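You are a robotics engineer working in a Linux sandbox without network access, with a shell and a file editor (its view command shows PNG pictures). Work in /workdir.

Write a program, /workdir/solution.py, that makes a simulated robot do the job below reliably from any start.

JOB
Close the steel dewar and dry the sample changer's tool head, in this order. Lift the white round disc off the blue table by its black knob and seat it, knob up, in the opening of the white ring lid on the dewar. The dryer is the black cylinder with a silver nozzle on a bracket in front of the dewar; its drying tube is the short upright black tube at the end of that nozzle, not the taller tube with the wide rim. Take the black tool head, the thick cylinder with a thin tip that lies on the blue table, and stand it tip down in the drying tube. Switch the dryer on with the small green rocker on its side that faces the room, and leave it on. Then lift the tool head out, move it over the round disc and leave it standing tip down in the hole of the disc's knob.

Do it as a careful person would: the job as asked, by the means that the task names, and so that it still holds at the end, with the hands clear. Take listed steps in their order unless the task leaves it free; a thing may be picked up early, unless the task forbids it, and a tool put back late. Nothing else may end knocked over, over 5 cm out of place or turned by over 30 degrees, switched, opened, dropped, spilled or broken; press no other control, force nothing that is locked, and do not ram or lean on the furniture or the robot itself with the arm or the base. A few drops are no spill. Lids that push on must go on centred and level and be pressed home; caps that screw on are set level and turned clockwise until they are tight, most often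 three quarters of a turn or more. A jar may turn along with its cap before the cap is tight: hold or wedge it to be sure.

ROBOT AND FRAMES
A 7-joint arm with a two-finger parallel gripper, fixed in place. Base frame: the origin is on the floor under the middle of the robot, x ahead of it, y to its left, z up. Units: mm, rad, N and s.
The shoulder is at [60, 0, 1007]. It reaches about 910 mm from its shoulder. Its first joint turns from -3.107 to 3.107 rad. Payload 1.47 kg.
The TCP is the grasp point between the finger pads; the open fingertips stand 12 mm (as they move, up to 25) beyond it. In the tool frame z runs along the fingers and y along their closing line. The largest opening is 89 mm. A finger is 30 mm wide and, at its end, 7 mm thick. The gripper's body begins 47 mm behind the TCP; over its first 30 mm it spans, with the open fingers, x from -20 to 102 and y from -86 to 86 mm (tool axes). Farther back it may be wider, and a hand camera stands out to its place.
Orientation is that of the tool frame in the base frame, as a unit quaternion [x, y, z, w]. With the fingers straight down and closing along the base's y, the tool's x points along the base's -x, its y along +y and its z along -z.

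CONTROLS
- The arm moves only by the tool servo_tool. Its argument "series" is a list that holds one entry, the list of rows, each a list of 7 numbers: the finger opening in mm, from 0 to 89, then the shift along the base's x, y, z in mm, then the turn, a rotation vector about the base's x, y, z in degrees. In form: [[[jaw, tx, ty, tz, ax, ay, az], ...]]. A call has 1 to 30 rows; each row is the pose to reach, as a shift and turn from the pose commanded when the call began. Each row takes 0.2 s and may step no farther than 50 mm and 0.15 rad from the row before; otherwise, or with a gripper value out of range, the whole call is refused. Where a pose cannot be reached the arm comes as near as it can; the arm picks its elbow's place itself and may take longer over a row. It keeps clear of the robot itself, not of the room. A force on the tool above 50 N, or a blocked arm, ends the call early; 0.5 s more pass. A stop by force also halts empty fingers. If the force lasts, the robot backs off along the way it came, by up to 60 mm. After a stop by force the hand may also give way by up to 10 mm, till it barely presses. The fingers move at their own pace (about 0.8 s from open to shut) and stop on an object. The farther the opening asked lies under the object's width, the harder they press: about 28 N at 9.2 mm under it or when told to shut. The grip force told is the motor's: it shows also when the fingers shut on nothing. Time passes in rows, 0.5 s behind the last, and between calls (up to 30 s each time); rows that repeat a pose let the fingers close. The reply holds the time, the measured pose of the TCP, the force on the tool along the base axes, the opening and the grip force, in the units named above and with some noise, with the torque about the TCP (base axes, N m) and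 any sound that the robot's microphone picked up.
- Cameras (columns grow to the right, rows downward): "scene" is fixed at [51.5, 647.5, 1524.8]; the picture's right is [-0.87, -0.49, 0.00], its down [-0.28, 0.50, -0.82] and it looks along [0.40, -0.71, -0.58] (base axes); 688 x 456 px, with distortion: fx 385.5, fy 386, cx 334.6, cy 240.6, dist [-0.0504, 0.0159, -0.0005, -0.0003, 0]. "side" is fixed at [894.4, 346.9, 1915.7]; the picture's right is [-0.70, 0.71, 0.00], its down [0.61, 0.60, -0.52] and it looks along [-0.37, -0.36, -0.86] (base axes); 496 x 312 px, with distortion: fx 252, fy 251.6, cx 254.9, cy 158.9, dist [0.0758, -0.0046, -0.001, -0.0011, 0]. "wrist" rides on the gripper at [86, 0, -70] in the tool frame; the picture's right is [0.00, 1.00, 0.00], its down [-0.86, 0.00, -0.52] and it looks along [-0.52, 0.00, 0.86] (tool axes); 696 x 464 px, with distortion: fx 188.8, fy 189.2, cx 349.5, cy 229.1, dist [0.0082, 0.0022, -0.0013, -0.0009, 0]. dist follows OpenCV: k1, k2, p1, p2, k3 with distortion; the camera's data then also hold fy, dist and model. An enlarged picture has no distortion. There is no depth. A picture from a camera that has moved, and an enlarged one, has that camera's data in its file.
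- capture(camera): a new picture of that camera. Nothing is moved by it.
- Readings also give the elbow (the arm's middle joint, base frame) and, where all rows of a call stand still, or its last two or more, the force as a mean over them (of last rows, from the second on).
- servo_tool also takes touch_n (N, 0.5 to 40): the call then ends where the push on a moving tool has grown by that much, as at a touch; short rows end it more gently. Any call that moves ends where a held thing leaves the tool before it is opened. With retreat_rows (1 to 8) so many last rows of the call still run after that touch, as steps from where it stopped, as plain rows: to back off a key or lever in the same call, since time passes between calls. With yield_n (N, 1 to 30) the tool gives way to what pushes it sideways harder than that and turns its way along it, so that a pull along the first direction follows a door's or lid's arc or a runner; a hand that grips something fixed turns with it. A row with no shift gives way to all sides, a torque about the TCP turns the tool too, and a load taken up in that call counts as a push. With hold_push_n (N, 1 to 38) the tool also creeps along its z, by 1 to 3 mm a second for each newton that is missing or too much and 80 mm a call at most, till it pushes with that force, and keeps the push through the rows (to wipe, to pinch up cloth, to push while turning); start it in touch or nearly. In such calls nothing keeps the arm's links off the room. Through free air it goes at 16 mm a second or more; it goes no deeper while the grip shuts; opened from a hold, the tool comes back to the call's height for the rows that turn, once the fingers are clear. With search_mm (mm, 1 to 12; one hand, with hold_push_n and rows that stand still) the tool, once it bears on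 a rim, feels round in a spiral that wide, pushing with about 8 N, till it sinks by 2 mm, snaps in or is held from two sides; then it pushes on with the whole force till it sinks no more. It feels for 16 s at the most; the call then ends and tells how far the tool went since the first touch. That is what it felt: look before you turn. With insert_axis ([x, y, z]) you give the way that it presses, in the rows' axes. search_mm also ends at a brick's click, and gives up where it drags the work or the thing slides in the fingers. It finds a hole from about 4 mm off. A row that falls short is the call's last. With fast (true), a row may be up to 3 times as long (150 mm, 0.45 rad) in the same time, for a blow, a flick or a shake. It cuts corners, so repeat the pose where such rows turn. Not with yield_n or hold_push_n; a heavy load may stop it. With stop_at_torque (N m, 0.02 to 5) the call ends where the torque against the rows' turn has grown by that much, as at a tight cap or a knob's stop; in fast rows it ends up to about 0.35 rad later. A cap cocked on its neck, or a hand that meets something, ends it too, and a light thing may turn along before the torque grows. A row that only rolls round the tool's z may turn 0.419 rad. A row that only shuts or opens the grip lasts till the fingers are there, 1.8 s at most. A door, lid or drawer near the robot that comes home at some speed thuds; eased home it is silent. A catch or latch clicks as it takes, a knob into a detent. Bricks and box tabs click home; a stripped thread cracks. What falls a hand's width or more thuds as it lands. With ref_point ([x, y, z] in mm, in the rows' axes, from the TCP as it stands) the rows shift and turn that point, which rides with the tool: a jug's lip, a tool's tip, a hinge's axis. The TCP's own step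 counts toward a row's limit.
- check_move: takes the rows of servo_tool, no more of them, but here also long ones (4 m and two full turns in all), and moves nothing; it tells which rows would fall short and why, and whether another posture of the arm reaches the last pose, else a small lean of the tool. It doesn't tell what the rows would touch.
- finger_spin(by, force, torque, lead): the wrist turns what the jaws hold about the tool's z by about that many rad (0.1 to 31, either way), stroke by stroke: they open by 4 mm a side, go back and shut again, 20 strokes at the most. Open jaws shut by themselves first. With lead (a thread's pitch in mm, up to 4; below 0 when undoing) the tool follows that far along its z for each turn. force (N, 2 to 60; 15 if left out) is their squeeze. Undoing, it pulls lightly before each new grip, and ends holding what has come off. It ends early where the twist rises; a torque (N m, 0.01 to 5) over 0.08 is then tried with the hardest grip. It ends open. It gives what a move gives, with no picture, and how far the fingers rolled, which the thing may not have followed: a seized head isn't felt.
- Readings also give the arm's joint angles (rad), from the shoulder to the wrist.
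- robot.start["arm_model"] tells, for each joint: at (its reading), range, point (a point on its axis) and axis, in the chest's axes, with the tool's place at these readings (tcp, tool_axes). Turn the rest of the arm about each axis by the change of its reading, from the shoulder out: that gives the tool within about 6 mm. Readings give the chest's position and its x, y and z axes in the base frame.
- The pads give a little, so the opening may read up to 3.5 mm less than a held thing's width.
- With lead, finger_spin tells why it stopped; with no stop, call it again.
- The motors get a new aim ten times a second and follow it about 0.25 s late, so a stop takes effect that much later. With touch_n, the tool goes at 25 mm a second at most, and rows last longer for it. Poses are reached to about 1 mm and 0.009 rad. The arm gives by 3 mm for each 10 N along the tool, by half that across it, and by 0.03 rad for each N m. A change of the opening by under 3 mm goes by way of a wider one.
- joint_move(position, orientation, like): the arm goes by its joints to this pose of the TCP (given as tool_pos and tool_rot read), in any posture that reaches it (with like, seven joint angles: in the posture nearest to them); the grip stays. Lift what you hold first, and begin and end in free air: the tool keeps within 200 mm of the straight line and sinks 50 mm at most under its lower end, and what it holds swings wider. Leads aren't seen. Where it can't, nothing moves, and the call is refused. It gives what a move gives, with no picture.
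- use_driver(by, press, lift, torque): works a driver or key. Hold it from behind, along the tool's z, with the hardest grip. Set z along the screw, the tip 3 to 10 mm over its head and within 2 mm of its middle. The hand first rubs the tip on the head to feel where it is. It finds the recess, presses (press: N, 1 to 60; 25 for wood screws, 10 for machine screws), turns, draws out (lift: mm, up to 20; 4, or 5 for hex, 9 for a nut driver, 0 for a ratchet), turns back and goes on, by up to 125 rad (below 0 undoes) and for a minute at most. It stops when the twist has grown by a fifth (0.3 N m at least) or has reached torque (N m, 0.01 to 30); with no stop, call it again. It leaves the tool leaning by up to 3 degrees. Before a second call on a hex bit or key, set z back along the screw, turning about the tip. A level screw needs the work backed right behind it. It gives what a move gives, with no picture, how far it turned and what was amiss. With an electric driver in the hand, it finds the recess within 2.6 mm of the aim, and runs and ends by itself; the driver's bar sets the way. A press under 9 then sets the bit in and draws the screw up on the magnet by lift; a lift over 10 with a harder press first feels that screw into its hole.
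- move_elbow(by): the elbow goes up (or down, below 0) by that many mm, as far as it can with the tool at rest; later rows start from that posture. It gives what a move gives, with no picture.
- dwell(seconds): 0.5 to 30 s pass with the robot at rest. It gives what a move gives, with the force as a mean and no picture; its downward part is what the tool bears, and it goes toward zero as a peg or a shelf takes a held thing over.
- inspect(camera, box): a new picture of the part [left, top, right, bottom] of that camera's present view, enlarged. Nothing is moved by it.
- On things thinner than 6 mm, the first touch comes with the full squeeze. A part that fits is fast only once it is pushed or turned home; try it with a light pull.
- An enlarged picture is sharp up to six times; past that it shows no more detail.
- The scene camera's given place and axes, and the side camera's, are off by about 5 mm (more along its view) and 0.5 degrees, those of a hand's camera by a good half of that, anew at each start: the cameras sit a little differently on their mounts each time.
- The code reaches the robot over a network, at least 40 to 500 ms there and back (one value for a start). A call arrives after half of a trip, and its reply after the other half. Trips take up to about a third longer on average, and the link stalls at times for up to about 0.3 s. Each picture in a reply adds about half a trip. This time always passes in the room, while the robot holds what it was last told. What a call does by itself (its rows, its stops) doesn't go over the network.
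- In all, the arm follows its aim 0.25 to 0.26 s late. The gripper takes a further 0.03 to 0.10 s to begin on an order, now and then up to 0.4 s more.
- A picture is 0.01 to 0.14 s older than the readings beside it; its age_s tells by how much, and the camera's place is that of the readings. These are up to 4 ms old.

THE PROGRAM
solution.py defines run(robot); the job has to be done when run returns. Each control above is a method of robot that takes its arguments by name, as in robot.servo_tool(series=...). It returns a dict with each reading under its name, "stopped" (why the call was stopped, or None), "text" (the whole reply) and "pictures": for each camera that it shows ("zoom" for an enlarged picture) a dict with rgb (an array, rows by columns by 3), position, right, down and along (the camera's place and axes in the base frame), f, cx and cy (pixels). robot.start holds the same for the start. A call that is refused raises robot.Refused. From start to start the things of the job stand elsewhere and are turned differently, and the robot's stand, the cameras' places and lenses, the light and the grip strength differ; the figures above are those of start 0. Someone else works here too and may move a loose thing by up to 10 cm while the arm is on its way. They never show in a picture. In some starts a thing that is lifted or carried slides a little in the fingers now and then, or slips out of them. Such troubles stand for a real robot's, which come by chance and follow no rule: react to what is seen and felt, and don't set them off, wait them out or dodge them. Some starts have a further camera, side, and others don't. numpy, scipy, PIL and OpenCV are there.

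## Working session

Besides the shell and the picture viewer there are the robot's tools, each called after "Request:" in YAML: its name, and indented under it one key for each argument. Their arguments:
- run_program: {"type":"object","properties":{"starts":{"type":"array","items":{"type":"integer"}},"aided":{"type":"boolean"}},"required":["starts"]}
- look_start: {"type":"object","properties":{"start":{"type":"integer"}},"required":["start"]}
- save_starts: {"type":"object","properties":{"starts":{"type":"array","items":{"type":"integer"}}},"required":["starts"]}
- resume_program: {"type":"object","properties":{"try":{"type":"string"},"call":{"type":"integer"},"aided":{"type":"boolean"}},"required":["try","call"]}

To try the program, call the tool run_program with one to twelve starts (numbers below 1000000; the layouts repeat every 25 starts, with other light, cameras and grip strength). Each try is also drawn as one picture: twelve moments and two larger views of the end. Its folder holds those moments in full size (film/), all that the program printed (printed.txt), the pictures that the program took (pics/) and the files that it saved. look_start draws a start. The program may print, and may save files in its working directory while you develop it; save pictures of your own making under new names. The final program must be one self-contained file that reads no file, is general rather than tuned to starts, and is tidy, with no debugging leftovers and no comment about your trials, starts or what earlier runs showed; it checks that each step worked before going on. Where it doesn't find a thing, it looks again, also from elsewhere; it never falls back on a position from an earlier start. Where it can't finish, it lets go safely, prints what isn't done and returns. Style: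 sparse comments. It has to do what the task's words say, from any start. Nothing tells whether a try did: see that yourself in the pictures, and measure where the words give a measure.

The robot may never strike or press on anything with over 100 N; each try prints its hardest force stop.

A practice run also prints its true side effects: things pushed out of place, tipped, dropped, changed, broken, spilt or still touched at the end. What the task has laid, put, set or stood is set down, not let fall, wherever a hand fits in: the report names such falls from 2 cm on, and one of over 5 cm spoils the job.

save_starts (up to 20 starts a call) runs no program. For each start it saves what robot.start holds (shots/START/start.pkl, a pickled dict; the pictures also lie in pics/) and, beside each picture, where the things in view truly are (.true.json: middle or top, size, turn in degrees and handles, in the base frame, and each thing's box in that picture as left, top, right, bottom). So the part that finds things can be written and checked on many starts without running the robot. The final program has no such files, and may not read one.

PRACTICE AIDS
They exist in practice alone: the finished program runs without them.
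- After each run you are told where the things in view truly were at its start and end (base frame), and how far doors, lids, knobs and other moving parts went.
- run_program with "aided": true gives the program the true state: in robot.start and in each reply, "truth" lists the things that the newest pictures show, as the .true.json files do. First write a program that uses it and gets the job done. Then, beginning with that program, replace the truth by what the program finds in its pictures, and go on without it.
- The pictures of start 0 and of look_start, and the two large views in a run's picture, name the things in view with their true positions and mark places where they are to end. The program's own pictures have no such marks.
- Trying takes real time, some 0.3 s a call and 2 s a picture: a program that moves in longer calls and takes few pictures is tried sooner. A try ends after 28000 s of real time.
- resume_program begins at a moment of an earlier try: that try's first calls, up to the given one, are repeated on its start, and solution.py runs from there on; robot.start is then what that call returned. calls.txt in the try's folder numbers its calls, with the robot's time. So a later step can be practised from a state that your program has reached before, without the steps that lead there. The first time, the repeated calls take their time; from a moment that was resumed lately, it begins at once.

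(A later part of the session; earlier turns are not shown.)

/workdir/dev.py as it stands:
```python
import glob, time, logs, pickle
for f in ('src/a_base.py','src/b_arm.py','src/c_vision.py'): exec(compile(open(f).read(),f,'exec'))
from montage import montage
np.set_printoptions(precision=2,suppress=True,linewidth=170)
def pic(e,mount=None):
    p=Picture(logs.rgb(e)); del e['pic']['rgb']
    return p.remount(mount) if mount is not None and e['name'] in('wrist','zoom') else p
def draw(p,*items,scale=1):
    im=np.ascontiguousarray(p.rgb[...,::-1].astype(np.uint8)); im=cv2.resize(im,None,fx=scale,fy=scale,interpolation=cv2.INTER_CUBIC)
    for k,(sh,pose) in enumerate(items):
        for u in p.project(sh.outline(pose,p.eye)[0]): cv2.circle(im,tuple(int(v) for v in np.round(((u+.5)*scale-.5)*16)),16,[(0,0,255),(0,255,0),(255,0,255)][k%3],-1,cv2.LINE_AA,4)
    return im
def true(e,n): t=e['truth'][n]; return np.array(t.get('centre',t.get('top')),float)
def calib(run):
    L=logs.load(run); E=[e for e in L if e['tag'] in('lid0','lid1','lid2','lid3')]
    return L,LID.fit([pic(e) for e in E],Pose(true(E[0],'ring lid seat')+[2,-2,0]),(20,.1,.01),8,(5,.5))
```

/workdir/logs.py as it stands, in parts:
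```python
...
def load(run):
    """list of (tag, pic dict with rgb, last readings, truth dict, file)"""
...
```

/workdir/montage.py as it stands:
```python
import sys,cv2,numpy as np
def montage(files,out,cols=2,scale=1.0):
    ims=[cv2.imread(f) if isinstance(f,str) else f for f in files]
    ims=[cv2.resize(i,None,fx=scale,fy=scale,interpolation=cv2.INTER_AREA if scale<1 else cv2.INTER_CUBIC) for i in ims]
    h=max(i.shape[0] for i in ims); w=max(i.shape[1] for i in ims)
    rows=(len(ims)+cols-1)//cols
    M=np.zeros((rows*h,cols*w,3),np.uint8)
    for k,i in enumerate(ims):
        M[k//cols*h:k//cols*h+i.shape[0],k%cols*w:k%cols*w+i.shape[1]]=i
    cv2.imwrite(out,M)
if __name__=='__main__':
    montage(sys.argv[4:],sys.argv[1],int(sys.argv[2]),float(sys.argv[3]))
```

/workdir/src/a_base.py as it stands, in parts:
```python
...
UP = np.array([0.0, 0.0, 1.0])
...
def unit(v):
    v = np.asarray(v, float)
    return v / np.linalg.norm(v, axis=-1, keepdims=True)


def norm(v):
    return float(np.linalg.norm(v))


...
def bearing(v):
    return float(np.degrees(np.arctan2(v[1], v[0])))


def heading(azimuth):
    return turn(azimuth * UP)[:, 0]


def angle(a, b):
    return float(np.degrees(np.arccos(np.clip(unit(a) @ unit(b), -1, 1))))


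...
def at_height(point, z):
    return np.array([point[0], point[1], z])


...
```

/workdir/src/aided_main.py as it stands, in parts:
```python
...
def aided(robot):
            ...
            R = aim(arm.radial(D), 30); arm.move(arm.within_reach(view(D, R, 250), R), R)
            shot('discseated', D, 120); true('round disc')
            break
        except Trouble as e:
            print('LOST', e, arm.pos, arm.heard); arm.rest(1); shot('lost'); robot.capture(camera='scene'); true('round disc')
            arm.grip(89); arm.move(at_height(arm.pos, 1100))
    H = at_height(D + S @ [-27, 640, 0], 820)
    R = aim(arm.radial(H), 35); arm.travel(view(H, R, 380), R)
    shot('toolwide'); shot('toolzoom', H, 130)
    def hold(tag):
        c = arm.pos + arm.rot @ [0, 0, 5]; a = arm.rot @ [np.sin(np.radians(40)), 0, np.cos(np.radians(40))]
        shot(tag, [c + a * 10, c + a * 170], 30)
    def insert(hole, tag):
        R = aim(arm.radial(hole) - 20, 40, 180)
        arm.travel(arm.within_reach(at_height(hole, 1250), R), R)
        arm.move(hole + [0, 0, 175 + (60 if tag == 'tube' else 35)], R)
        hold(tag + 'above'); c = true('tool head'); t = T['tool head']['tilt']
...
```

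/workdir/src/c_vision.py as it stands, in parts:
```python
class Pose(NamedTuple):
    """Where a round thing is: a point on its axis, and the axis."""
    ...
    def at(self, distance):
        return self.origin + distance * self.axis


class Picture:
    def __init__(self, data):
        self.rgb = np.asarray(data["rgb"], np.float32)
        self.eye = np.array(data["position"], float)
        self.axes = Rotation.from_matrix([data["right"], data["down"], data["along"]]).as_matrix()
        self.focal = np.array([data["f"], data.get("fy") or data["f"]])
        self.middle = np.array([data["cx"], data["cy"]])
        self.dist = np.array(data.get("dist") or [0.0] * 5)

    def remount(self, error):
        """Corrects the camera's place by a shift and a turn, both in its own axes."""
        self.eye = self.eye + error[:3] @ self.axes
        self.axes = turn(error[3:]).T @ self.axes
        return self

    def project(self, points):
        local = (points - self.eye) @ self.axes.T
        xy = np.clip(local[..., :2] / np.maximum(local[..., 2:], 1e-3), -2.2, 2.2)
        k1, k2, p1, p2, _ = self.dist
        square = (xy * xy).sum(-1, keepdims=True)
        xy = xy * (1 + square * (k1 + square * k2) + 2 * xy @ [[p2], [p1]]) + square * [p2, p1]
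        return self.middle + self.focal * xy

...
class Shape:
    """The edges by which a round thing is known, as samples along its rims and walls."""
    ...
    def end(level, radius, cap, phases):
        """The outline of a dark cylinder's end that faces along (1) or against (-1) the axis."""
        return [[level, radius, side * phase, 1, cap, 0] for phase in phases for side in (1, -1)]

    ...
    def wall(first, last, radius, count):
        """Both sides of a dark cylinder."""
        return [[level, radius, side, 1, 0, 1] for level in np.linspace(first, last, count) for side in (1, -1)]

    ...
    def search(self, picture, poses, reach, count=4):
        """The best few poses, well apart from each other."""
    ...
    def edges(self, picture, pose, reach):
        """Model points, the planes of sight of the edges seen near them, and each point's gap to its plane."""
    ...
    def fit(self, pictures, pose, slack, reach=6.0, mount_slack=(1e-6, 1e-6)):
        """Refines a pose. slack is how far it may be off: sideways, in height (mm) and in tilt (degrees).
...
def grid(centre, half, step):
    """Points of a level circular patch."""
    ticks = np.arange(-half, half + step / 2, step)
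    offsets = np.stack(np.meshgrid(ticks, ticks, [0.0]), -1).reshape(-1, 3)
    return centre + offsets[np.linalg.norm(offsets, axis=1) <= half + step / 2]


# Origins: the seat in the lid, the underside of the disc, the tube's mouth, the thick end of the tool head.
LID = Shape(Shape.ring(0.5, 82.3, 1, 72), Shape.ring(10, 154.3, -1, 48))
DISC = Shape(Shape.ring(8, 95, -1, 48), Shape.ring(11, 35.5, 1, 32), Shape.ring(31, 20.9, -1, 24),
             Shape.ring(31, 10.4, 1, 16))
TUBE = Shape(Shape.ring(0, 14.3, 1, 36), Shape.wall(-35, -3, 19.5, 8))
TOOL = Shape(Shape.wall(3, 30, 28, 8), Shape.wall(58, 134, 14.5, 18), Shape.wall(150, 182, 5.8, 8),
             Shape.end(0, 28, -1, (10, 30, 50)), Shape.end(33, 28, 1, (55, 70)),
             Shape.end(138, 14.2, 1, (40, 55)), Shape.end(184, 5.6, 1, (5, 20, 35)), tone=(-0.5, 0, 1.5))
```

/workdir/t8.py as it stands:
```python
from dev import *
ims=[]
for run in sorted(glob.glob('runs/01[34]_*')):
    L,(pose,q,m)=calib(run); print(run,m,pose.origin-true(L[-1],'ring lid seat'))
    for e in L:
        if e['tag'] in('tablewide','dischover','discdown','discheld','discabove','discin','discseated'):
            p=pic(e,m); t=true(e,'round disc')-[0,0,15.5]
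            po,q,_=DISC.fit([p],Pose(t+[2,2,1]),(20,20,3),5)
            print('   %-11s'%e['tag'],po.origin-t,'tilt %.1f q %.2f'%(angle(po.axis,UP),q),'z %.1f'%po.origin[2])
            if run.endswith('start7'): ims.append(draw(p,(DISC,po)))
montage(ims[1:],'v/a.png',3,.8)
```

View /workdir/v/a.png

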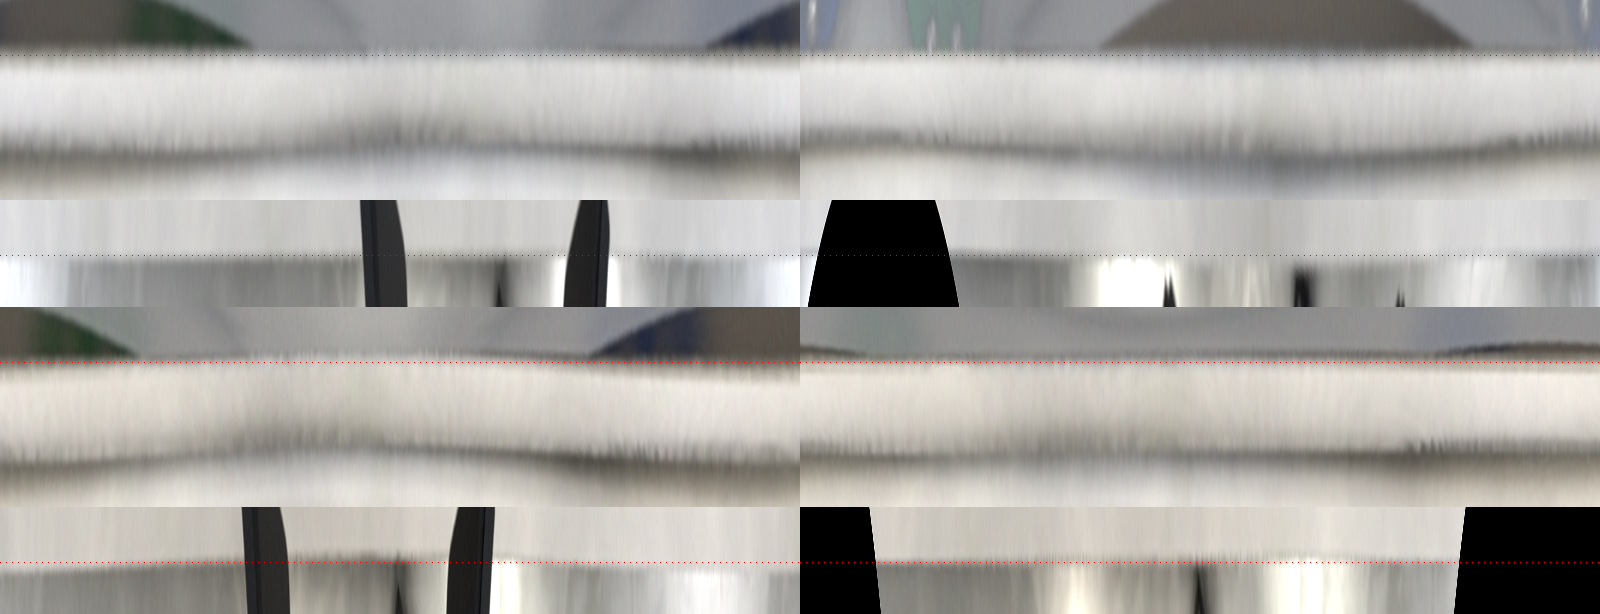

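```bash
cd /workdir && sed -i 's/np.array(data.get("dist") or \[0.0\] \* 5)/np.array(data.get("dist", np.zeros(5)), float)/; s/data.get("fy") or data\["f"\]/data.get("fy", data["f"])/' src/c_vision.py && python3 t8.py
```

```text
runs/013_start0 [ 1.77 -2.97  6.59 -0.35  0.06  0.09] [-1.7   0.35 -0.  ]
   tablewide   [ 0.67  0.57 -6.56] tilt 1.0 q 1.00 z 792.9
   dischover   [-0.14 -1.58 -5.97] tilt 0.1 q 0.74 z 793.5
   discdown    [-0.36 -0.88 -4.76] tilt 0.2 q 0.58 z 794.7
   dischover   [-0.46 -1.8  -6.03] tilt 0.1 q 0.73 z 793.5
   discdown    [-0.36 -1.75 -5.99] tilt 0.5 q 0.62 z 793.5
   discheld    [-0.15 -1.24 -6.29] tilt 0.4 q 0.59 z 808.2
   discabove   [-1.66  0.54 -2.67] tilt 4.4 q 0.47 z 1025.8
   discin      [-1.49  0.2  -3.89] tilt 0.5 q 0.50 z 1007.6
   discseated  [ 0.91 -0.53 -6.35] tilt 0.9 q 0.72 z 1001.2
runs/013_start19 [ 0.51  1.12  7.02 -0.29 -0.04  0.13] [-1.37  1.49 -0.01]
   tablewide   [ 1.44  1.27 -5.29] tilt 1.4 q 1.00 z 794.2
   dischover   [-0.05 -0.93 -5.57] tilt 0.1 q 0.72 z 793.9
   discdown    [-0.02 -0.98 -5.61] tilt 0.5 q 0.59 z 793.9
   discheld    [ 0.49 -0.96 -5.43] tilt 0.4 q 0.61 z 808.1
   discabove   [-1.51  1.46 -6.07] tilt 0.9 q 0.43 z 1022.4
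   discin      [-0.58  1.16 -6.18] tilt 0.4 q 0.59 z 1002.3
   discseated  [ 1.59 -0.63 -5.88] tilt 0.8 q 0.68 z 1001.6
runs/013_start4 [-0.25 -3.8   4.21 -0.21  0.07 -0.18] [-1.03 -1.42 -0.  ]
   tablewide   [ 0.37  1.54 -6.08] tilt 1.0 q 1.00 z 793.4
runs/014_start1 [-1.26 -0.72  4.14 -0.62 -0.03 -0.21] [-0.28  0.53  0.02]
   tablewide   [ 2.93  0.9  -4.28] tilt 0.8 q 1.00 z 795.2
   dischover   [ 1.3   0.25 -5.24] tilt 0.2 q 0.74 z 794.3
   discdown    [ 0.05  0.34 -2.93] tilt 1.4 q 0.66 z 796.6
   dischover   [ 1.02 -0.51 -5.31] tilt 0.2 q 0.72 z 794.2
   discdown    [ 0.74  0.06 -5.02] tilt 0.7 q 0.64 z 794.5
   discheld    [ 1.11  0.36 -5.46] tilt 0.6 q 0.61 z 808.0
runs/014_start10 [ 1.88 -0.93  4.03 -0.54  0.32  0.2 ] [-0.39  0.3   0.01]
   tablewide   [ 1.76  1.07 -4.04] tilt 1.2 q 0.99 z 795.5
   dischover   [ 0.72 -0.23 -5.09] tilt 0.2 q 0.75 z 794.4
   discdown    [ 0.15 -0.39 -5.68] tilt 0.4 q 0.50 z 793.8
   dischover   [ 0.68  0.05 -5.01] tilt 0.3 q 0.73 z 794.5
   discdown    [ 0.35  0.23 -5.13] tilt 0.7 q 0.58 z 794.4
   discheld    [ 0.55  0.45 -5.01] tilt 0.5 q 0.64 z 794.5
runs/014_start3 [-1.77 -2.2   5.66 -0.55  0.42  0.17] [ 0.35  0.65 -0.01]
   tablewide   [-0.3   1.92 -3.21] tilt 1.0 q 1.00 z 796.3
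   dischover   [ 0.39  0.92 -4.93] tilt 0.1 q 0.75 z 794.6
   discdown    [-0.17  0.57 -4.96] tilt 0.7 q 0.61 z 794.5
   discheld    [-0.19  1.02 -5.82] tilt 0.3 q 0.63 z 808.7
   discabove   [-0.07 -0.11 -4.09] tilt 2.3 q 0.50 z 1026.4
   discin      [-0.57  0.91 -5.57] tilt 0.4 q 0.56 z 1006.9
   discseated  [ 1.14  1.63 -5.47] tilt 0.9 q 0.72 z 1002.0
runs/014_start4 [-0.25 -4.86  3.34 -0.39  0.16 -0.32] [ 0.55 -1.06 -0.02]
   tablewide   [ 2.37  0.12 -5.42] tilt 0.5 q 1.00 z 794.1
   dischover   [ 1.84 -0.48 -5.17] tilt 0.2 q 0.74 z 794.3
   discdown    [ 0.94 -0.41 -5.15] tilt 0.7 q 0.58 z 794.3
   discheld    [ 0.58 -0.69 -5.75] tilt 0.6 q 0.57 z 808.8
runs/014_start5 [-2.39 -4.16  0.39  0.08 -0.24 -0.16] [ 0.52 -0.6  -0.02]
   tablewide   [-0.01  1.2  -5.14] tilt 0.8 q 1.00 z 794.4
   dischover   [ 1.05 -0.48 -4.97] tilt 0.3 q 0.72 z 794.5
   discdown    [ 1.26  0.02 -4.93] tilt 0.6 q 0.60 z 794.6
   discheld    [ 1.05 -0.05 -5.45] tilt 0.6 q 0.60 z 809.0
runs/014_start6 [-2.07 -3.37  6.79 -0.16 -0.04  0.34] [ 0.66  0.5  -0.01]
   tablewide   [ 0.01  1.52 -5.54] tilt 1.2 q 1.00 z 794.0
   dischover   [ 0.95  0.04 -5.02] tilt 0.2 q 0.71 z 794.5
   discdown    [ 0.17  0.21 -5.25] tilt 0.7 q 0.60 z 794.2
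   discheld    [ 0.46  0.97 -6.02] tilt 0.6 q 0.58 z 808.5
runs/014_start7 [-0.95 -1.06 -3.38 -0.05  0.01 -0.09] [-0.32 -1.39 -0.01]
   tablewide   [ 0.74 -0.07 -5.01] tilt 1.6 q 1.00 z 794.5
   dischover   [-0.02 -1.22 -5.31] tilt 0.3 q 0.77 z 794.2
   discdown    [-0.34 -0.74 -5.19] tilt 0.8 q 0.60 z 794.3
   discheld    [ 0.14 -0.25 -5.64] tilt 0.7 q 0.59 z 808.9
   discabove   [ 0.52 -1.08 -2.27] tilt 1.0 q 0.53 z 1027.2
   discin      [ 0.19 -0.61 -4.45] tilt 2.4 q 0.55 z 1004.0
   discseated  [ 0.93 -1.36 -6.18] tilt 1.1 q 0.70 z 1001.3
runs/014_start9 [ 1.63 -3.04 -4.01 -0.63  0.17  0.05] [-0.07 -0.95 -0.01]
   tablewide   [ 0.21  0.42 -5.89] tilt 0.7 q 1.00 z 793.6
   dischover   [ 0.55 -0.52 -5.74] tilt 0.3 q 0.74 z 793.8
   discdown    [-1.32  0.95 -3.44] tilt 1.2 q 0.65 z 796.1
   dischover   [-0.15 -0.51 -5.74] tilt 0.3 q 0.72 z 793.8
   discdown    [-0.7   0.11 -5.52] tilt 0.8 q 0.63 z 794.0
   discheld    [-0.08  0.41 -3.3 ] tilt 3.3 q 0.56 z 811.2
   discabove   [ 1.87  0.11 -3.84] tilt 2.8 q 0.53 z 1024.7
   discin      [ 0.76 -0.05 -3.8 ] tilt 2.7 q 0.55 z 1004.7
   discseated  [ 1.23  0.59 -5.29] tilt 1.1 q 0.72 z 1002.2
```

View /workdir/v/a.png

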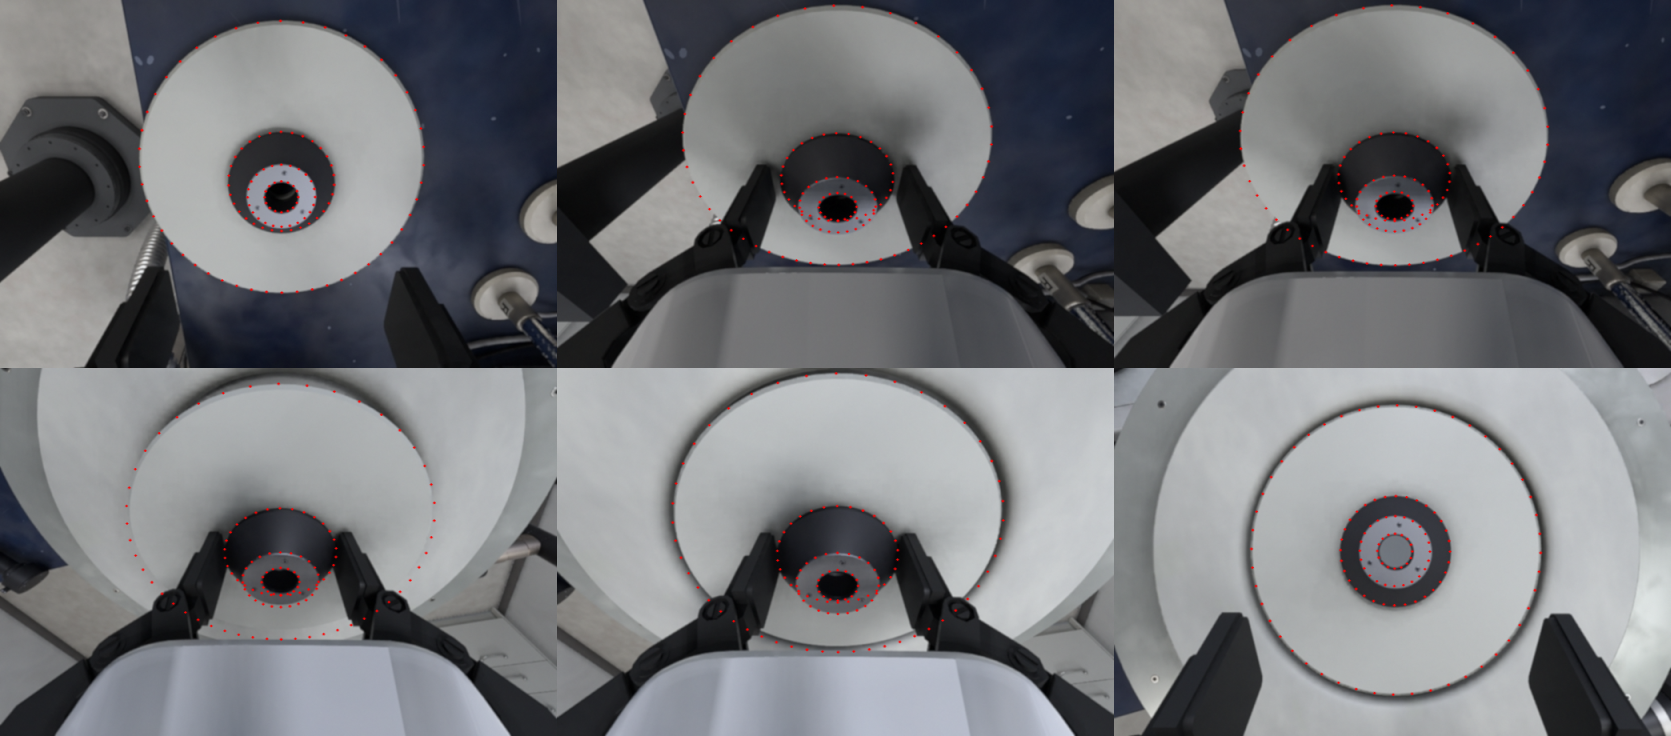

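```bash
cd /workdir && cat > t9.py <<'E'
from dev import *
from scipy.sparse import lil_matrix
RINGS=[('lid',.5,82.3,1),('lid',10,154.3,-1),('disc',8,95,-1),('disc',11,35.5,1),('disc',31,20.9,-1),('disc',31,10.4,1)]
runs=sorted(glob.glob('runs/01[34]_*')); data=[]
for run in runs:
    L,(pose,q,m)=calib(run); obs=[]; inst={}
    for e in L:
        t=e['tag']; raw=None
        if t in('lid0','lid1','lid2','lid3'): key=('lid',1008.); sh=LID; p0=pose
        elif t in('dischover','discdown'): c=true(e,'round disc'); key=('disc',800.,c[0]//8,c[1]//8) ; sh=DISC; p0=Pose(c-[0,0,21])
        elif t=='discseated': key=('disc',1008.); sh=DISC; p0=Pose(true(e,'round disc')-[0,0,21])
        else: continue
        raw=pic(e); p=copy(raw).remount(m); po,q,_=sh.fit([p],p0,(20,20,1),4)
        if t=='discdown' and true(e,'round disc')[2]>815.5: continue
        inst.setdefault(key,po.origin[:2]); raw.rgb=None
        for k,(n,z,r,s) in enumerate(RINGS):
            if n!=key[0]: continue
            ring=Shape(Shape.ring(z,r,s,48)); P,A,g,px,_=ring.edges(p,po,1.2)
            if k==3: ok=((P-po.origin)@unit(at_height(p.eye-po.origin,0))>-5)|(t!='discdown'); P,A,g=P[ok],A[ok],g[ok]
            obs.append((raw,p.project(P-g[:,None]*A),k,list(inst).index(key),key[1],px))
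    data.append((m,obs,np.array(list(inst.values())),true(L[-1],'ring lid seat')))
sizes=[6+d[2].size for d in data]; offs=12+np.r_[0,np.cumsum(sizes)]
def res_run(g,x,obs,split=False):
    out=[]
    for raw,uv,k,i,z0,px in obs:
        p=copy(raw).remount(x[:6]); d=np.c_[(uv-p.middle)/p.focal,np.ones(len(uv))]@p.axes
        Q=p.eye+d*((z0+g[2*k]-p.eye[2])/d[:,2])[:,None]
        out.append(np.linalg.norm(Q[:,:2]-x[6+2*i:8+2*i],axis=1)-g[2*k+1])
    return out if split else np.concatenate(out)
g0=np.array([r[1:3] for r in RINGS],float).ravel()
def res(v): return np.concatenate([res_run(v,v[a:b],d[1]) for a,b,d in zip(offs,offs[1:],data)]+[[(v[5]-95)*30,(v[8]-31)*30,(v[10]-31)*30]])
v0=np.r_[g0,np.concatenate([np.r_[d[0],d[2].ravel()] for d in data])]
s=least_squares(res,v0,loss='cauchy',f_scale=.3,max_nfev=30); print(s.x[:12].reshape(-1,2),np.median(abs(s.fun)))
for a,b,d,run in zip(offs,offs[1:],data,runs):
    x=s.x[a:b]; R=res_run(s.x,x,d[1],1)
    print(run,x[:6],x[6:8]-d[3][:2],[round(float(np.median(abs(np.concatenate([r for r,o in zip(R,d[1]) if o[2]==k]+[[0]])))),2) for k in range(6)])
E
time python3 t9.py
```

```text
[[ -2.31  84.57]
 [  9.8  157.22]
 [  6.59  95.  ]
 [ 11.91  35.82]
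 [ 31.    21.41]
 [ 31.15  10.55]] 0.1610930873344678
runs/013_start0 [ 1.76 -1.52  1.06 -0.23  0.04  0.18] [ 0.29 -0.25] [0.44, 0.36, 0.17, 0.19, 0.09, 0.12]
runs/013_start19 [ 0.35  2.45  1.93 -0.16 -0.05  0.27] [0.53 0.22] [0.39, 0.34, 0.16, 0.15, 0.08, 0.08]
runs/013_start4 [ 0.5  -4.94 -1.59 -0.47  0.05 -0.44] [ 0.87 -0.31] [0.38, 0.4, 0.0, 0.0, 0.0, 0.0]
runs/014_start1 [-0.5   2.05  0.18 -0.3  -0.19 -0.14] [0.53 0.35] [0.19, 0.21, 0.13, 0.16, 0.08, 0.08]
runs/014_start10 [ 2.78  1.43  0.04 -0.31  0.14  0.17] [0.43 0.36] [0.23, 0.21, 0.15, 0.13, 0.06, 0.1]
runs/014_start3 [-1.39  0.33  1.5  -0.27  0.35 -0.03] [0.33 0.79] [0.25, 0.25, 0.21, 0.16, 0.07, 0.17]
runs/014_start4 [ 0.46 -1.84 -0.82 -0.    0.06 -0.5 ] [ 0.47 -1.08] [0.18, 0.29, 0.2, 0.16, 0.15, 0.1]
runs/014_start5 [-3.62 -1.74 -3.83  0.36 -0.04 -0.01] [ 0.52 -0.71] [0.16, 0.23, 0.2, 0.18, 0.09, 0.11]
runs/014_start6 [-1.54  0.32  2.88  0.34 -0.13  0.25] [0.71 0.53] [0.21, 0.26, 0.26, 0.18, 0.16, 0.08]
runs/014_start7 [-0.47  1.68 -7.8   0.25 -0.06 -0.18] [-0.32 -1.4 ] [0.26, 0.17, 0.23, 0.22, 0.05, 0.15]
runs/014_start9 [ 1.78  0.78 -8.33 -0.14  0.12  0.22] [-0.08 -0.91] [0.24, 0.2, 0.14, 0.14, 0.07, 0.15]
real	2m2.485s
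user	2m7.287s
sys	0m0.458s
```

```bash
cd /workdir && python3 - <<'E'
s=open('src/c_vision.py').read()
s=s.replace("Shape.ring(0.5, 82.3, 1, 72), Shape.ring(10, 154.3, -1, 48)","Shape.ring(-2.3, 84.6, 1, 60), Shape.ring(9.8, 157.2, -1, 60)")
s=s.replace("Shape.ring(8, 95, -1, 48), Shape.ring(11, 35.5, 1, 32), Shape.ring(31, 20.9, -1, 24)","Shape.ring(6.6, 95, -1, 48), Shape.ring(11.9, 35.8, 1, 32), Shape.ring(31, 21.4, -1, 24)").replace("31, 10.4, 1, 16","31, 10.5, 1, 16")
open('src/c_vision.py','w').write(s)
E
cat > t10.py <<'E'
from dev import *
ims=[]
for run in sorted(glob.glob('runs/01[34]_*')):
    L,(pose,q,m)=calib(run); print(run,m,pose.origin-true(L[-1],'ring lid seat'))
    for e in L:
        if e['tag'] in('tube0','tubewide'):
            p=pic(e,m); t=true(e,'drying tube'); t[2]=927.5
            t0=time.time(); c=TUBE.search(p,Pose(grid(t+[20,10,0],150 if e['tag']=='tubewide' else 70,2.5)),2.5)
            out=[TUBE.fit([p],k,(20,5,.1),3)[:2] for k in c]
            print('   %-11s'%e['tag'],*['%s %.2f |'%(po.origin-t,q) for po,q in out],round(time.time()-t0,1))
            if e['tag']=='tube0': ims.append(draw(p,(TUBE,out[0][0])))
montage(ims[:9],'v/a.png',3,.7)
E
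python3 t10.py
```

```text
runs/013_start0 [ 1.63 -2.53  0.22 -0.41  0.06  0.19] [ 0.44 -0.36  0.04]
   tubewide    [ 0.78 -5.3  -0.08] 0.56 | [123.4  -46.11   1.53] 0.73 | [-7.35  8.6  -0.29] 0.62 | [-24.86  54.96  -0.11] 0.35 | 0.9
   tube0       [-1.04  1.19  5.96] 0.83 | [-11.93   7.06  -0.18] 0.31 | [ 4.94 -0.3   1.06] 0.40 | [-24.67  52.69  -2.09] 0.12 | 0.3
runs/013_start19 [ 0.26  1.12  0.99 -0.38 -0.01  0.19] [0.65 0.01 0.05]
   tubewide    [ 0.98 -0.16 -2.16] 0.81 | [ 0.89 -0.15 -2.2 ] 0.81 | [121.71 -48.17   1.05] 0.69 | [ 92.18 -28.85   0.41] 0.67 | 0.8
   tube0       [-0.31  1.51  4.05] 0.81 | [-5.94  0.3   0.14] 0.33 | [-2.07 -7.05 -8.13] 0.44 | [68.6  -8.71 -1.59] 0.31 | 0.3
runs/013_start4 [ 0.02 -4.56 -1.71 -0.42  0.09 -0.34] [ 0.79 -0.15  0.03]
   tubewide    [ 6.24 -1.89  0.31] 0.67 | [-11.05  -5.43   0.05] 0.56 | [122.16  55.46   1.16] 0.71 | [57.6  34.69  0.39] 0.54 | 0.7
   tube0       [ 7.48 -4.05 -7.39] 0.46 | [-9.27 -1.41 -0.93] 0.27 | [-50.84  16.52  -0.66] 0.13 | [ 7.01  2.94 -3.49] 0.40 | 0.3
runs/014_start1 [-1.06  1.34  0.06 -0.42 -0.09 -0.15] [0.57 0.35 0.  ]
   tubewide    [-1.43 -5.63 -0.9 ] 0.56 | [ 1.53 -1.23 -2.27] 0.85 | [-6.84  3.61 -0.42] 0.56 | [-24.86  62.67  -0.43] 0.35 | 0.7
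   tube0       [ 2.04 -8.38 -8.88] 0.50 | [-0.05  0.31  4.51] 0.85 | [-9.46  6.17  0.08] 0.27 | [ 6.21 -1.84 -1.02] 0.38 | 0.3
runs/014_start10 [ 2.69  1.06  0.09 -0.37  0.17  0.14] [ 0.45  0.28 -0.02]
   tubewide    [ 2.04 -1.23 -2.97] 0.85 | [-12.18   5.15   0.45] 0.62 | [ 1.97 -1.16 -2.83] 0.85 | [125.79 -47.71   0.69] 0.71 | 0.8
   tube0       [ 2.78 -8.31 -9.67] 0.46 | [0.38 0.21 3.09] 0.87 | [-8.08  7.94 -2.  ] 0.33 | [-24.98  57.92  -1.43] 0.15 | 0.3
runs/014_start3 [-1.43  0.1   1.48 -0.32  0.35  0.07] [ 0.29  0.75 -0.02]
   tubewide    [ 1.12  1.32 -2.69] 0.85 | [-10.79   2.21  -0.01] 0.52 | [120.98  55.15   0.78] 0.69 | [ 1.11  1.33 -2.66] 0.85 | 0.8
   tube0       [-1.18  0.85  2.5 ] 0.83 | [52.34 36.84 -1.06] 0.35 | [65.92 42.78  1.35] 0.19 | [ 5.77 -4.15 -8.74] 0.46 | 0.3
runs/014_start4 [ 0.16 -3.14 -1.11 -0.25  0.1  -0.41] [ 0.45 -1.11  0.01]
   tubewide    [ 5.8  -1.78 -0.14] 0.67 | [-11.43  -1.35  -0.16] 0.52 | [121.38  55.39   1.05] 0.73 | [-57.56  21.66   0.1 ] 0.35 | 0.9
   tube0       [ 7.28 -4.33 -8.87] 0.44 | [-8.56 -2.9   0.08] 0.31 | [-1.3  -5.85 -3.33] 0.27 | [-41.73   6.78  -1.34] 0.12 | 0.3
runs/014_start5 [-2.92 -2.25 -4.13  0.25 -0.15 -0.13] [ 0.48 -0.69 -0.01]
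   tubewide    [ 5.79 -1.67 -0.1 ] 0.56 | [121.22  55.07   1.1 ] 0.73 | [-9.66  1.21 -0.02] 0.54 | [-57.79  23.58  -0.11] 0.33 | 0.8
   tube0       [-0.27  0.41  4.19] 0.83 | [53.55 35.28  2.61] 0.33 | [68.24 40.56 -4.89] 0.25 | [-34.59   0.37  -0.59] 0.12 | 0.3
runs/014_start6 [-2.41 -0.96  2.61  0.11  0.    0.41] [ 0.71  0.59 -0.02]
   tubewide    [ 0.75  0.43 -0.93] 0.85 | [-11.38   1.8   -0.42] 0.56 | [120.96  54.7    1.15] 0.73 | [90.49 45.66  0.03] 0.63 | 0.9
   tube0       [-1.1   0.42  5.07] 0.85 | [-44.75  10.01  -1.08] 0.21 | [66.28 40.24 -3.09] 0.29 | [-10.14  -1.77  -2.25] 0.27 | 0.3
runs/014_start7 [-0.95  1.5  -7.84  0.22 -0.   -0.01] [-0.31 -1.37 -0.02]
   tubewide    [ 0.29 -1.5  -2.33] 0.85 | [ 92.12 -31.86   0.2 ] 0.58 | [-18.8  110.24   0.89] 0.65 | [ 0.27 -1.5  -2.24] 0.85 | 0.8
   tube0       [-0.98  0.19  3.22] 0.85 | [-8.6   7.66 -3.21] 0.33 | [ 62.83 -12.52  -1.44] 0.31 | [ 74.26 -18.24  -0.87] 0.29 | 0.3
runs/014_start9 [ 1.76  0.17 -8.33 -0.24  0.15 -0.03] [-0.05 -0.9  -0.03]
   tubewide    [ 3.77 -6.15 -0.75] 0.54 | [ 1.35 -1.   -1.15] 0.85 | [-10.26   0.32  -0.32] 0.54 | [-92.06  64.3    0.25] 0.63 | 0.8
   tube0       [ 6.8  -5.92 -9.36] 0.46 | [-11.21  -1.09  -0.31] 0.29 | [ 5.57  1.67 -1.4 ] 0.37 | [-50.5   14.57   0.13] 0.13 | 0.3
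```

View /workdir/v/a.png

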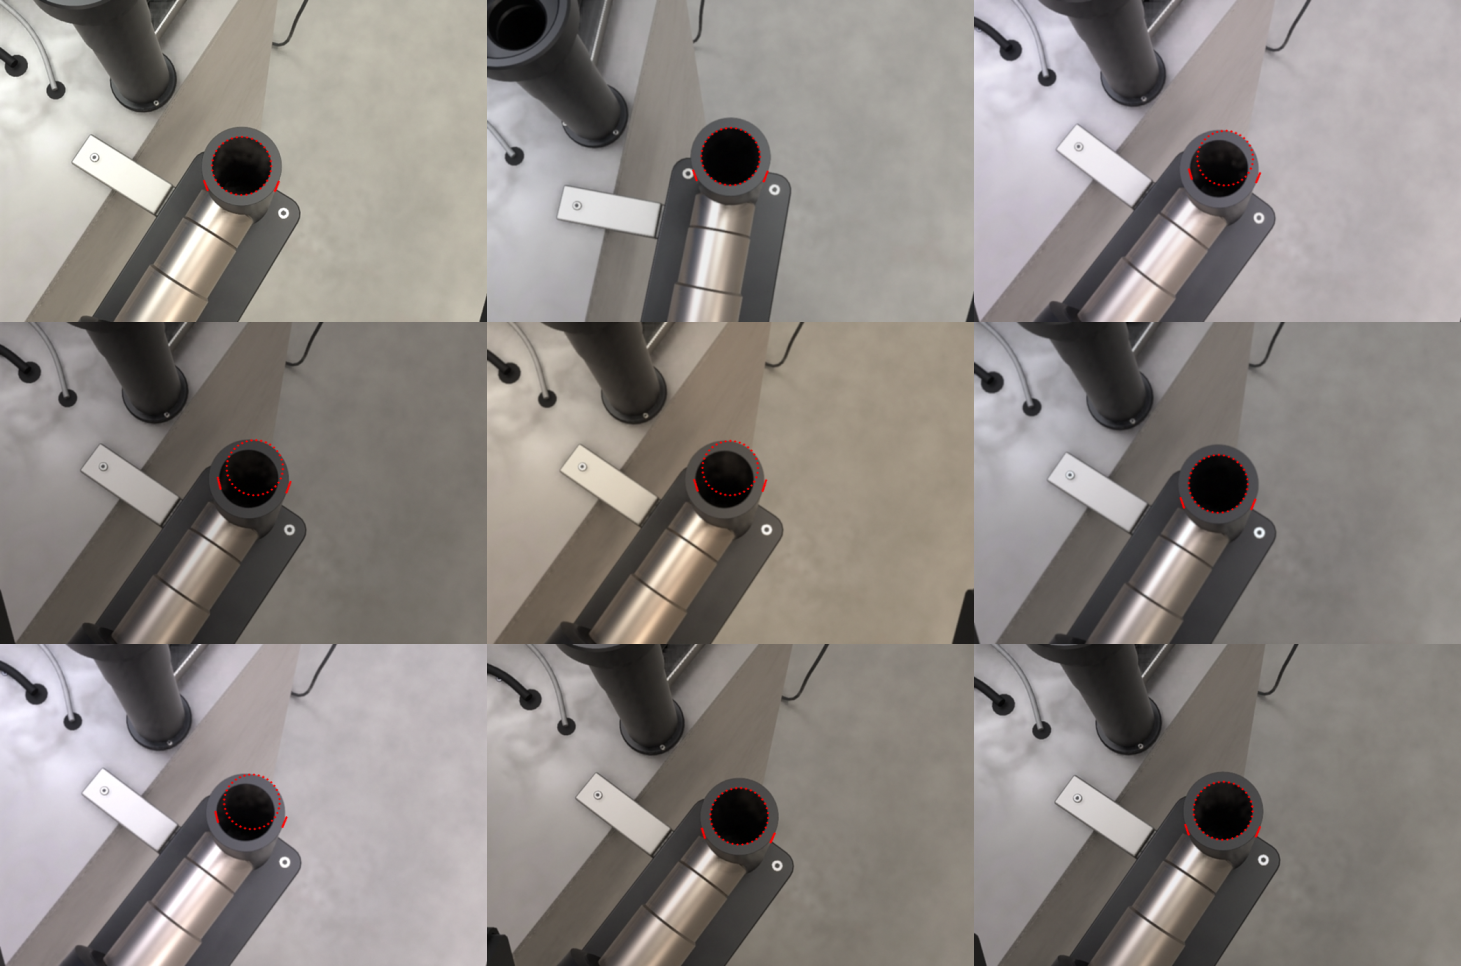

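```bash
cd /workdir && cat >> dev.py <<'E'
import os
_cal={}
if os.path.exists('cal.pkl'): _cal=pickle.load(open('cal.pkl','rb'))
def mount(run):
    if run not in _cal: _cal[run]=calib(run)[1][2]; pickle.dump(_cal,open('cal.pkl','wb'))
    return logs.load(run),_cal[run]
E
cat > t11.py <<'E'
from dev import *
T2=Shape(Shape.ring(0,14.5,1,48),Shape.ring(0,19.6,1,48))
for run in sorted(glob.glob('runs/01[34]_*')):
    L,m=mount(run)
    E=[e for e in L if e['tag'] in('tube0','tubenear','tubeabove2')]
    if len(E)<2: continue
    t=true(E[0],'drying tube'); t[2]=928; P=[pic(e,m) for e in E]
    po,q,_=T2.fit(P,Pose(t),(20,20,.1),2); print(run,po.origin-t,q)
    for p in P:
        print('   ',[(r,round(float(np.median(Shape(Shape.ring(0,r,1,48)).edges(p,po,1.2)[2])),2)) for r in (14.5,19.6)])
E
python3 t11.py
cat > t12.py <<'E'
from dev import *
ims=[]
for run in sorted(glob.glob('runs/01[34]_*')):
    L,m=mount(run)
    E=[e for e in L if e['tag'] in('toolzoom','toolpre','toolat')]
    if len(E)<3: continue
    c=true(E[0],'tool head'); az=E[0]['truth']['tool head']['yaw']+90+31.2
    a=heading(az)*np.cos(np.radians(7))-UP*np.sin(np.radians(7)); p0=Pose(c-92.5*a,a)
    P=[pic(e,m) for e in E]
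    po,q,_=TOOL.fit(P,p0,(20,20,10),6); print(run,po.at(92.5)-c,po.origin[2].round(1),'az %.1f tilt %.1f q %.2f'%(bearing(po.axis)-az,angle(po.axis,-UP),q))
    for p in P:
        o,q,_=TOOL.fit([p],po,(20,20,10),3); print('    ',o.origin-po.origin,o.at(185)-po.at(185),round(q,2),end=' ')
        parts=[Shape.wall(3,30,28,8),Shape.wall(58,134,14.5,18),Shape.wall(150,182,5.8,8),Shape.end(0,28,-1,(10,30,50)),Shape.end(33,28,1,(55,70)),Shape.end(138,14.2,1,(40,55)),Shape.end(184,5.6,1,(5,20,35))]
        print(np.array([np.median(Shape(k,tone=TOOL.tone).edges(p,po,2)[2]) for k in parts]))
        if run[-1] in '07': ims.append(draw(p,(TOOL,po)))
montage(ims[:6],'v/a.png',3,.8)
E
python3 t12.py 2>&1 | grep -v -i warn
```

```text
runs/013_start0 [-0.25 -0.47 -3.27] 0.73224043715847
    [(14.5, -0.24), (19.6, -0.28)]
    [(14.5, -0.35), (19.6, -0.26)]
runs/013_start19 [-0.31  0.21 -3.23] 0.7604166666666666
    [(14.5, -0.11), (19.6, -0.46)]
    [(14.5, -0.08), (19.6, -0.08)]
runs/014_start3 [-0.5   0.72 -1.32] 0.8037037037037037
    [(14.5, -0.0), (19.6, -0.17)]
    [(14.5, 0.3), (19.6, 0.07)]
    [(14.5, 0.1), (19.6, -0.26)]
runs/014_start7 [-0.42 -0.54 -1.41] 0.7610294117647058
    [(14.5, -0.05), (19.6, -0.14)]
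    [(14.5, 0.29), (19.6, -0.17)]
    [(14.5, 0.08), (19.6, -0.49)]
runs/014_start9 [ 0.65 -1.21 -2.31] 0.793233082706767
    [(14.5, -0.15), (19.6, -0.33)]
    [(14.5, 0.06), (19.6, 0.06)]
    [(14.5, -0.12), (19.6, -0.3)]
  return _methods._mean(a, axis=axis, dtype=dtype,
  ret = ret.dtype.type(ret / rcount)
runs/013_start0 [ 0.51 -0.13 -3.  ] 833.3 az 0.7 tilt 83.0 q 0.64
     [ 0.1  -0.02 -2.11] [ 0.31 -0.08 -0.86] 0.84 [-0.05  0.46  0.23 -0.78 -0.13 -1.09 -0.07]
     [-0.2  -0.68 -2.6 ] [-0.03 -0.4  -0.08] 0.69 [ 0.07  0.66  0.17 -0.54  0.35  0.06  0.26]
     [ 3.23  2.5  -3.08] [ 3.29  2.39 -3.19] 0.77 [-0.16  0.4   0.11   nan  0.06 -0.51 -0.09]
runs/013_start19 [ 1.25  0.62 -3.18] 833.1 az 0.7 tilt 83.0 q 0.70
     [-0.89 -0.79 -6.99] [-0.26 -0.27  1.08] 0.7 [ 0.09  0.46 -0.06 -0.97 -0.06 -0.18  0.22]
     [-0.36 -0.32 -2.7 ] [-0.14 -0.08  0.05] 0.64 [ 0.29  0.51  0.32 -0.46 -0.03 -0.26  0.07]
     [ 0.45  0.09 -0.43] [ 0.21  0.51 -0.25] 0.66 [-0.32  0.45  0.02   nan  0.05 -0.47 -0.03]
runs/014_start3 [ 0.5   0.75 -4.64] 831.0 az 0.8 tilt 83.4 q 0.69
     [-0.41 -0.72 -1.4 ] [-0.02 -0.47  1.68] 0.77 [ 0.15  0.46 -0.07 -0.92  0.   -1.52  0.07]
     [ 0.27 -1.   -1.49] [ 0.47 -0.83  0.46] 0.59 [-0.05  0.65  0.32 -0.91  0.07 -0.33  0.08]
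     [ 0.44 -0.1   0.91] [ 0.06 -0.1   0.18] 0.65 [-0.53  0.42  0.31   nan  0.03 -0.5  -0.12]
runs/014_start7 [ 0.74 -1.48 -3.62] 832.6 az 0.4 tilt 83.1 q 0.68
     [-0.34  0.15  0.12] [-0.09 -0.01  1.16] 0.72 [ 0.18  0.42  0.04 -0.45 -0.52 -1.24 -0.12]
     [ 0.27 -0.57 -2.33] [ 0.26 -0.04 -0.  ] 0.65 [ 0.03  0.74  0.19 -0.02 -0.08 -0.09  0.03]
     [ 0.07 -0.3  -0.89] [-0.15  0.23 -0.19] 0.67 [-0.13  0.46  0.25  0.01  0.03 -0.33  0.15]
runs/014_start9 [ 1.24 -0.13 -4.69] 830.7 az 0.8 tilt 83.5 q 0.69
     [-0.24 -0.83 -5.79] [-0.01 -0.19  1.48] 0.76 [ 0.16  0.41  0.03 -0.88 -0.13 -1.63 -0.14]
     [-0.16 -0.2  -1.38] [-0.07 -0.08 -0.11] 0.62 [ 0.01  0.31  0.02 -0.22 -0.37 -0.56  0.03]
     [-0.11  0.42  2.47] [ 0.17  0.04 -0.07] 0.76 [-0.62  0.22  0.1  -0.01 -0.61 -0.59 -0.1 ]
```

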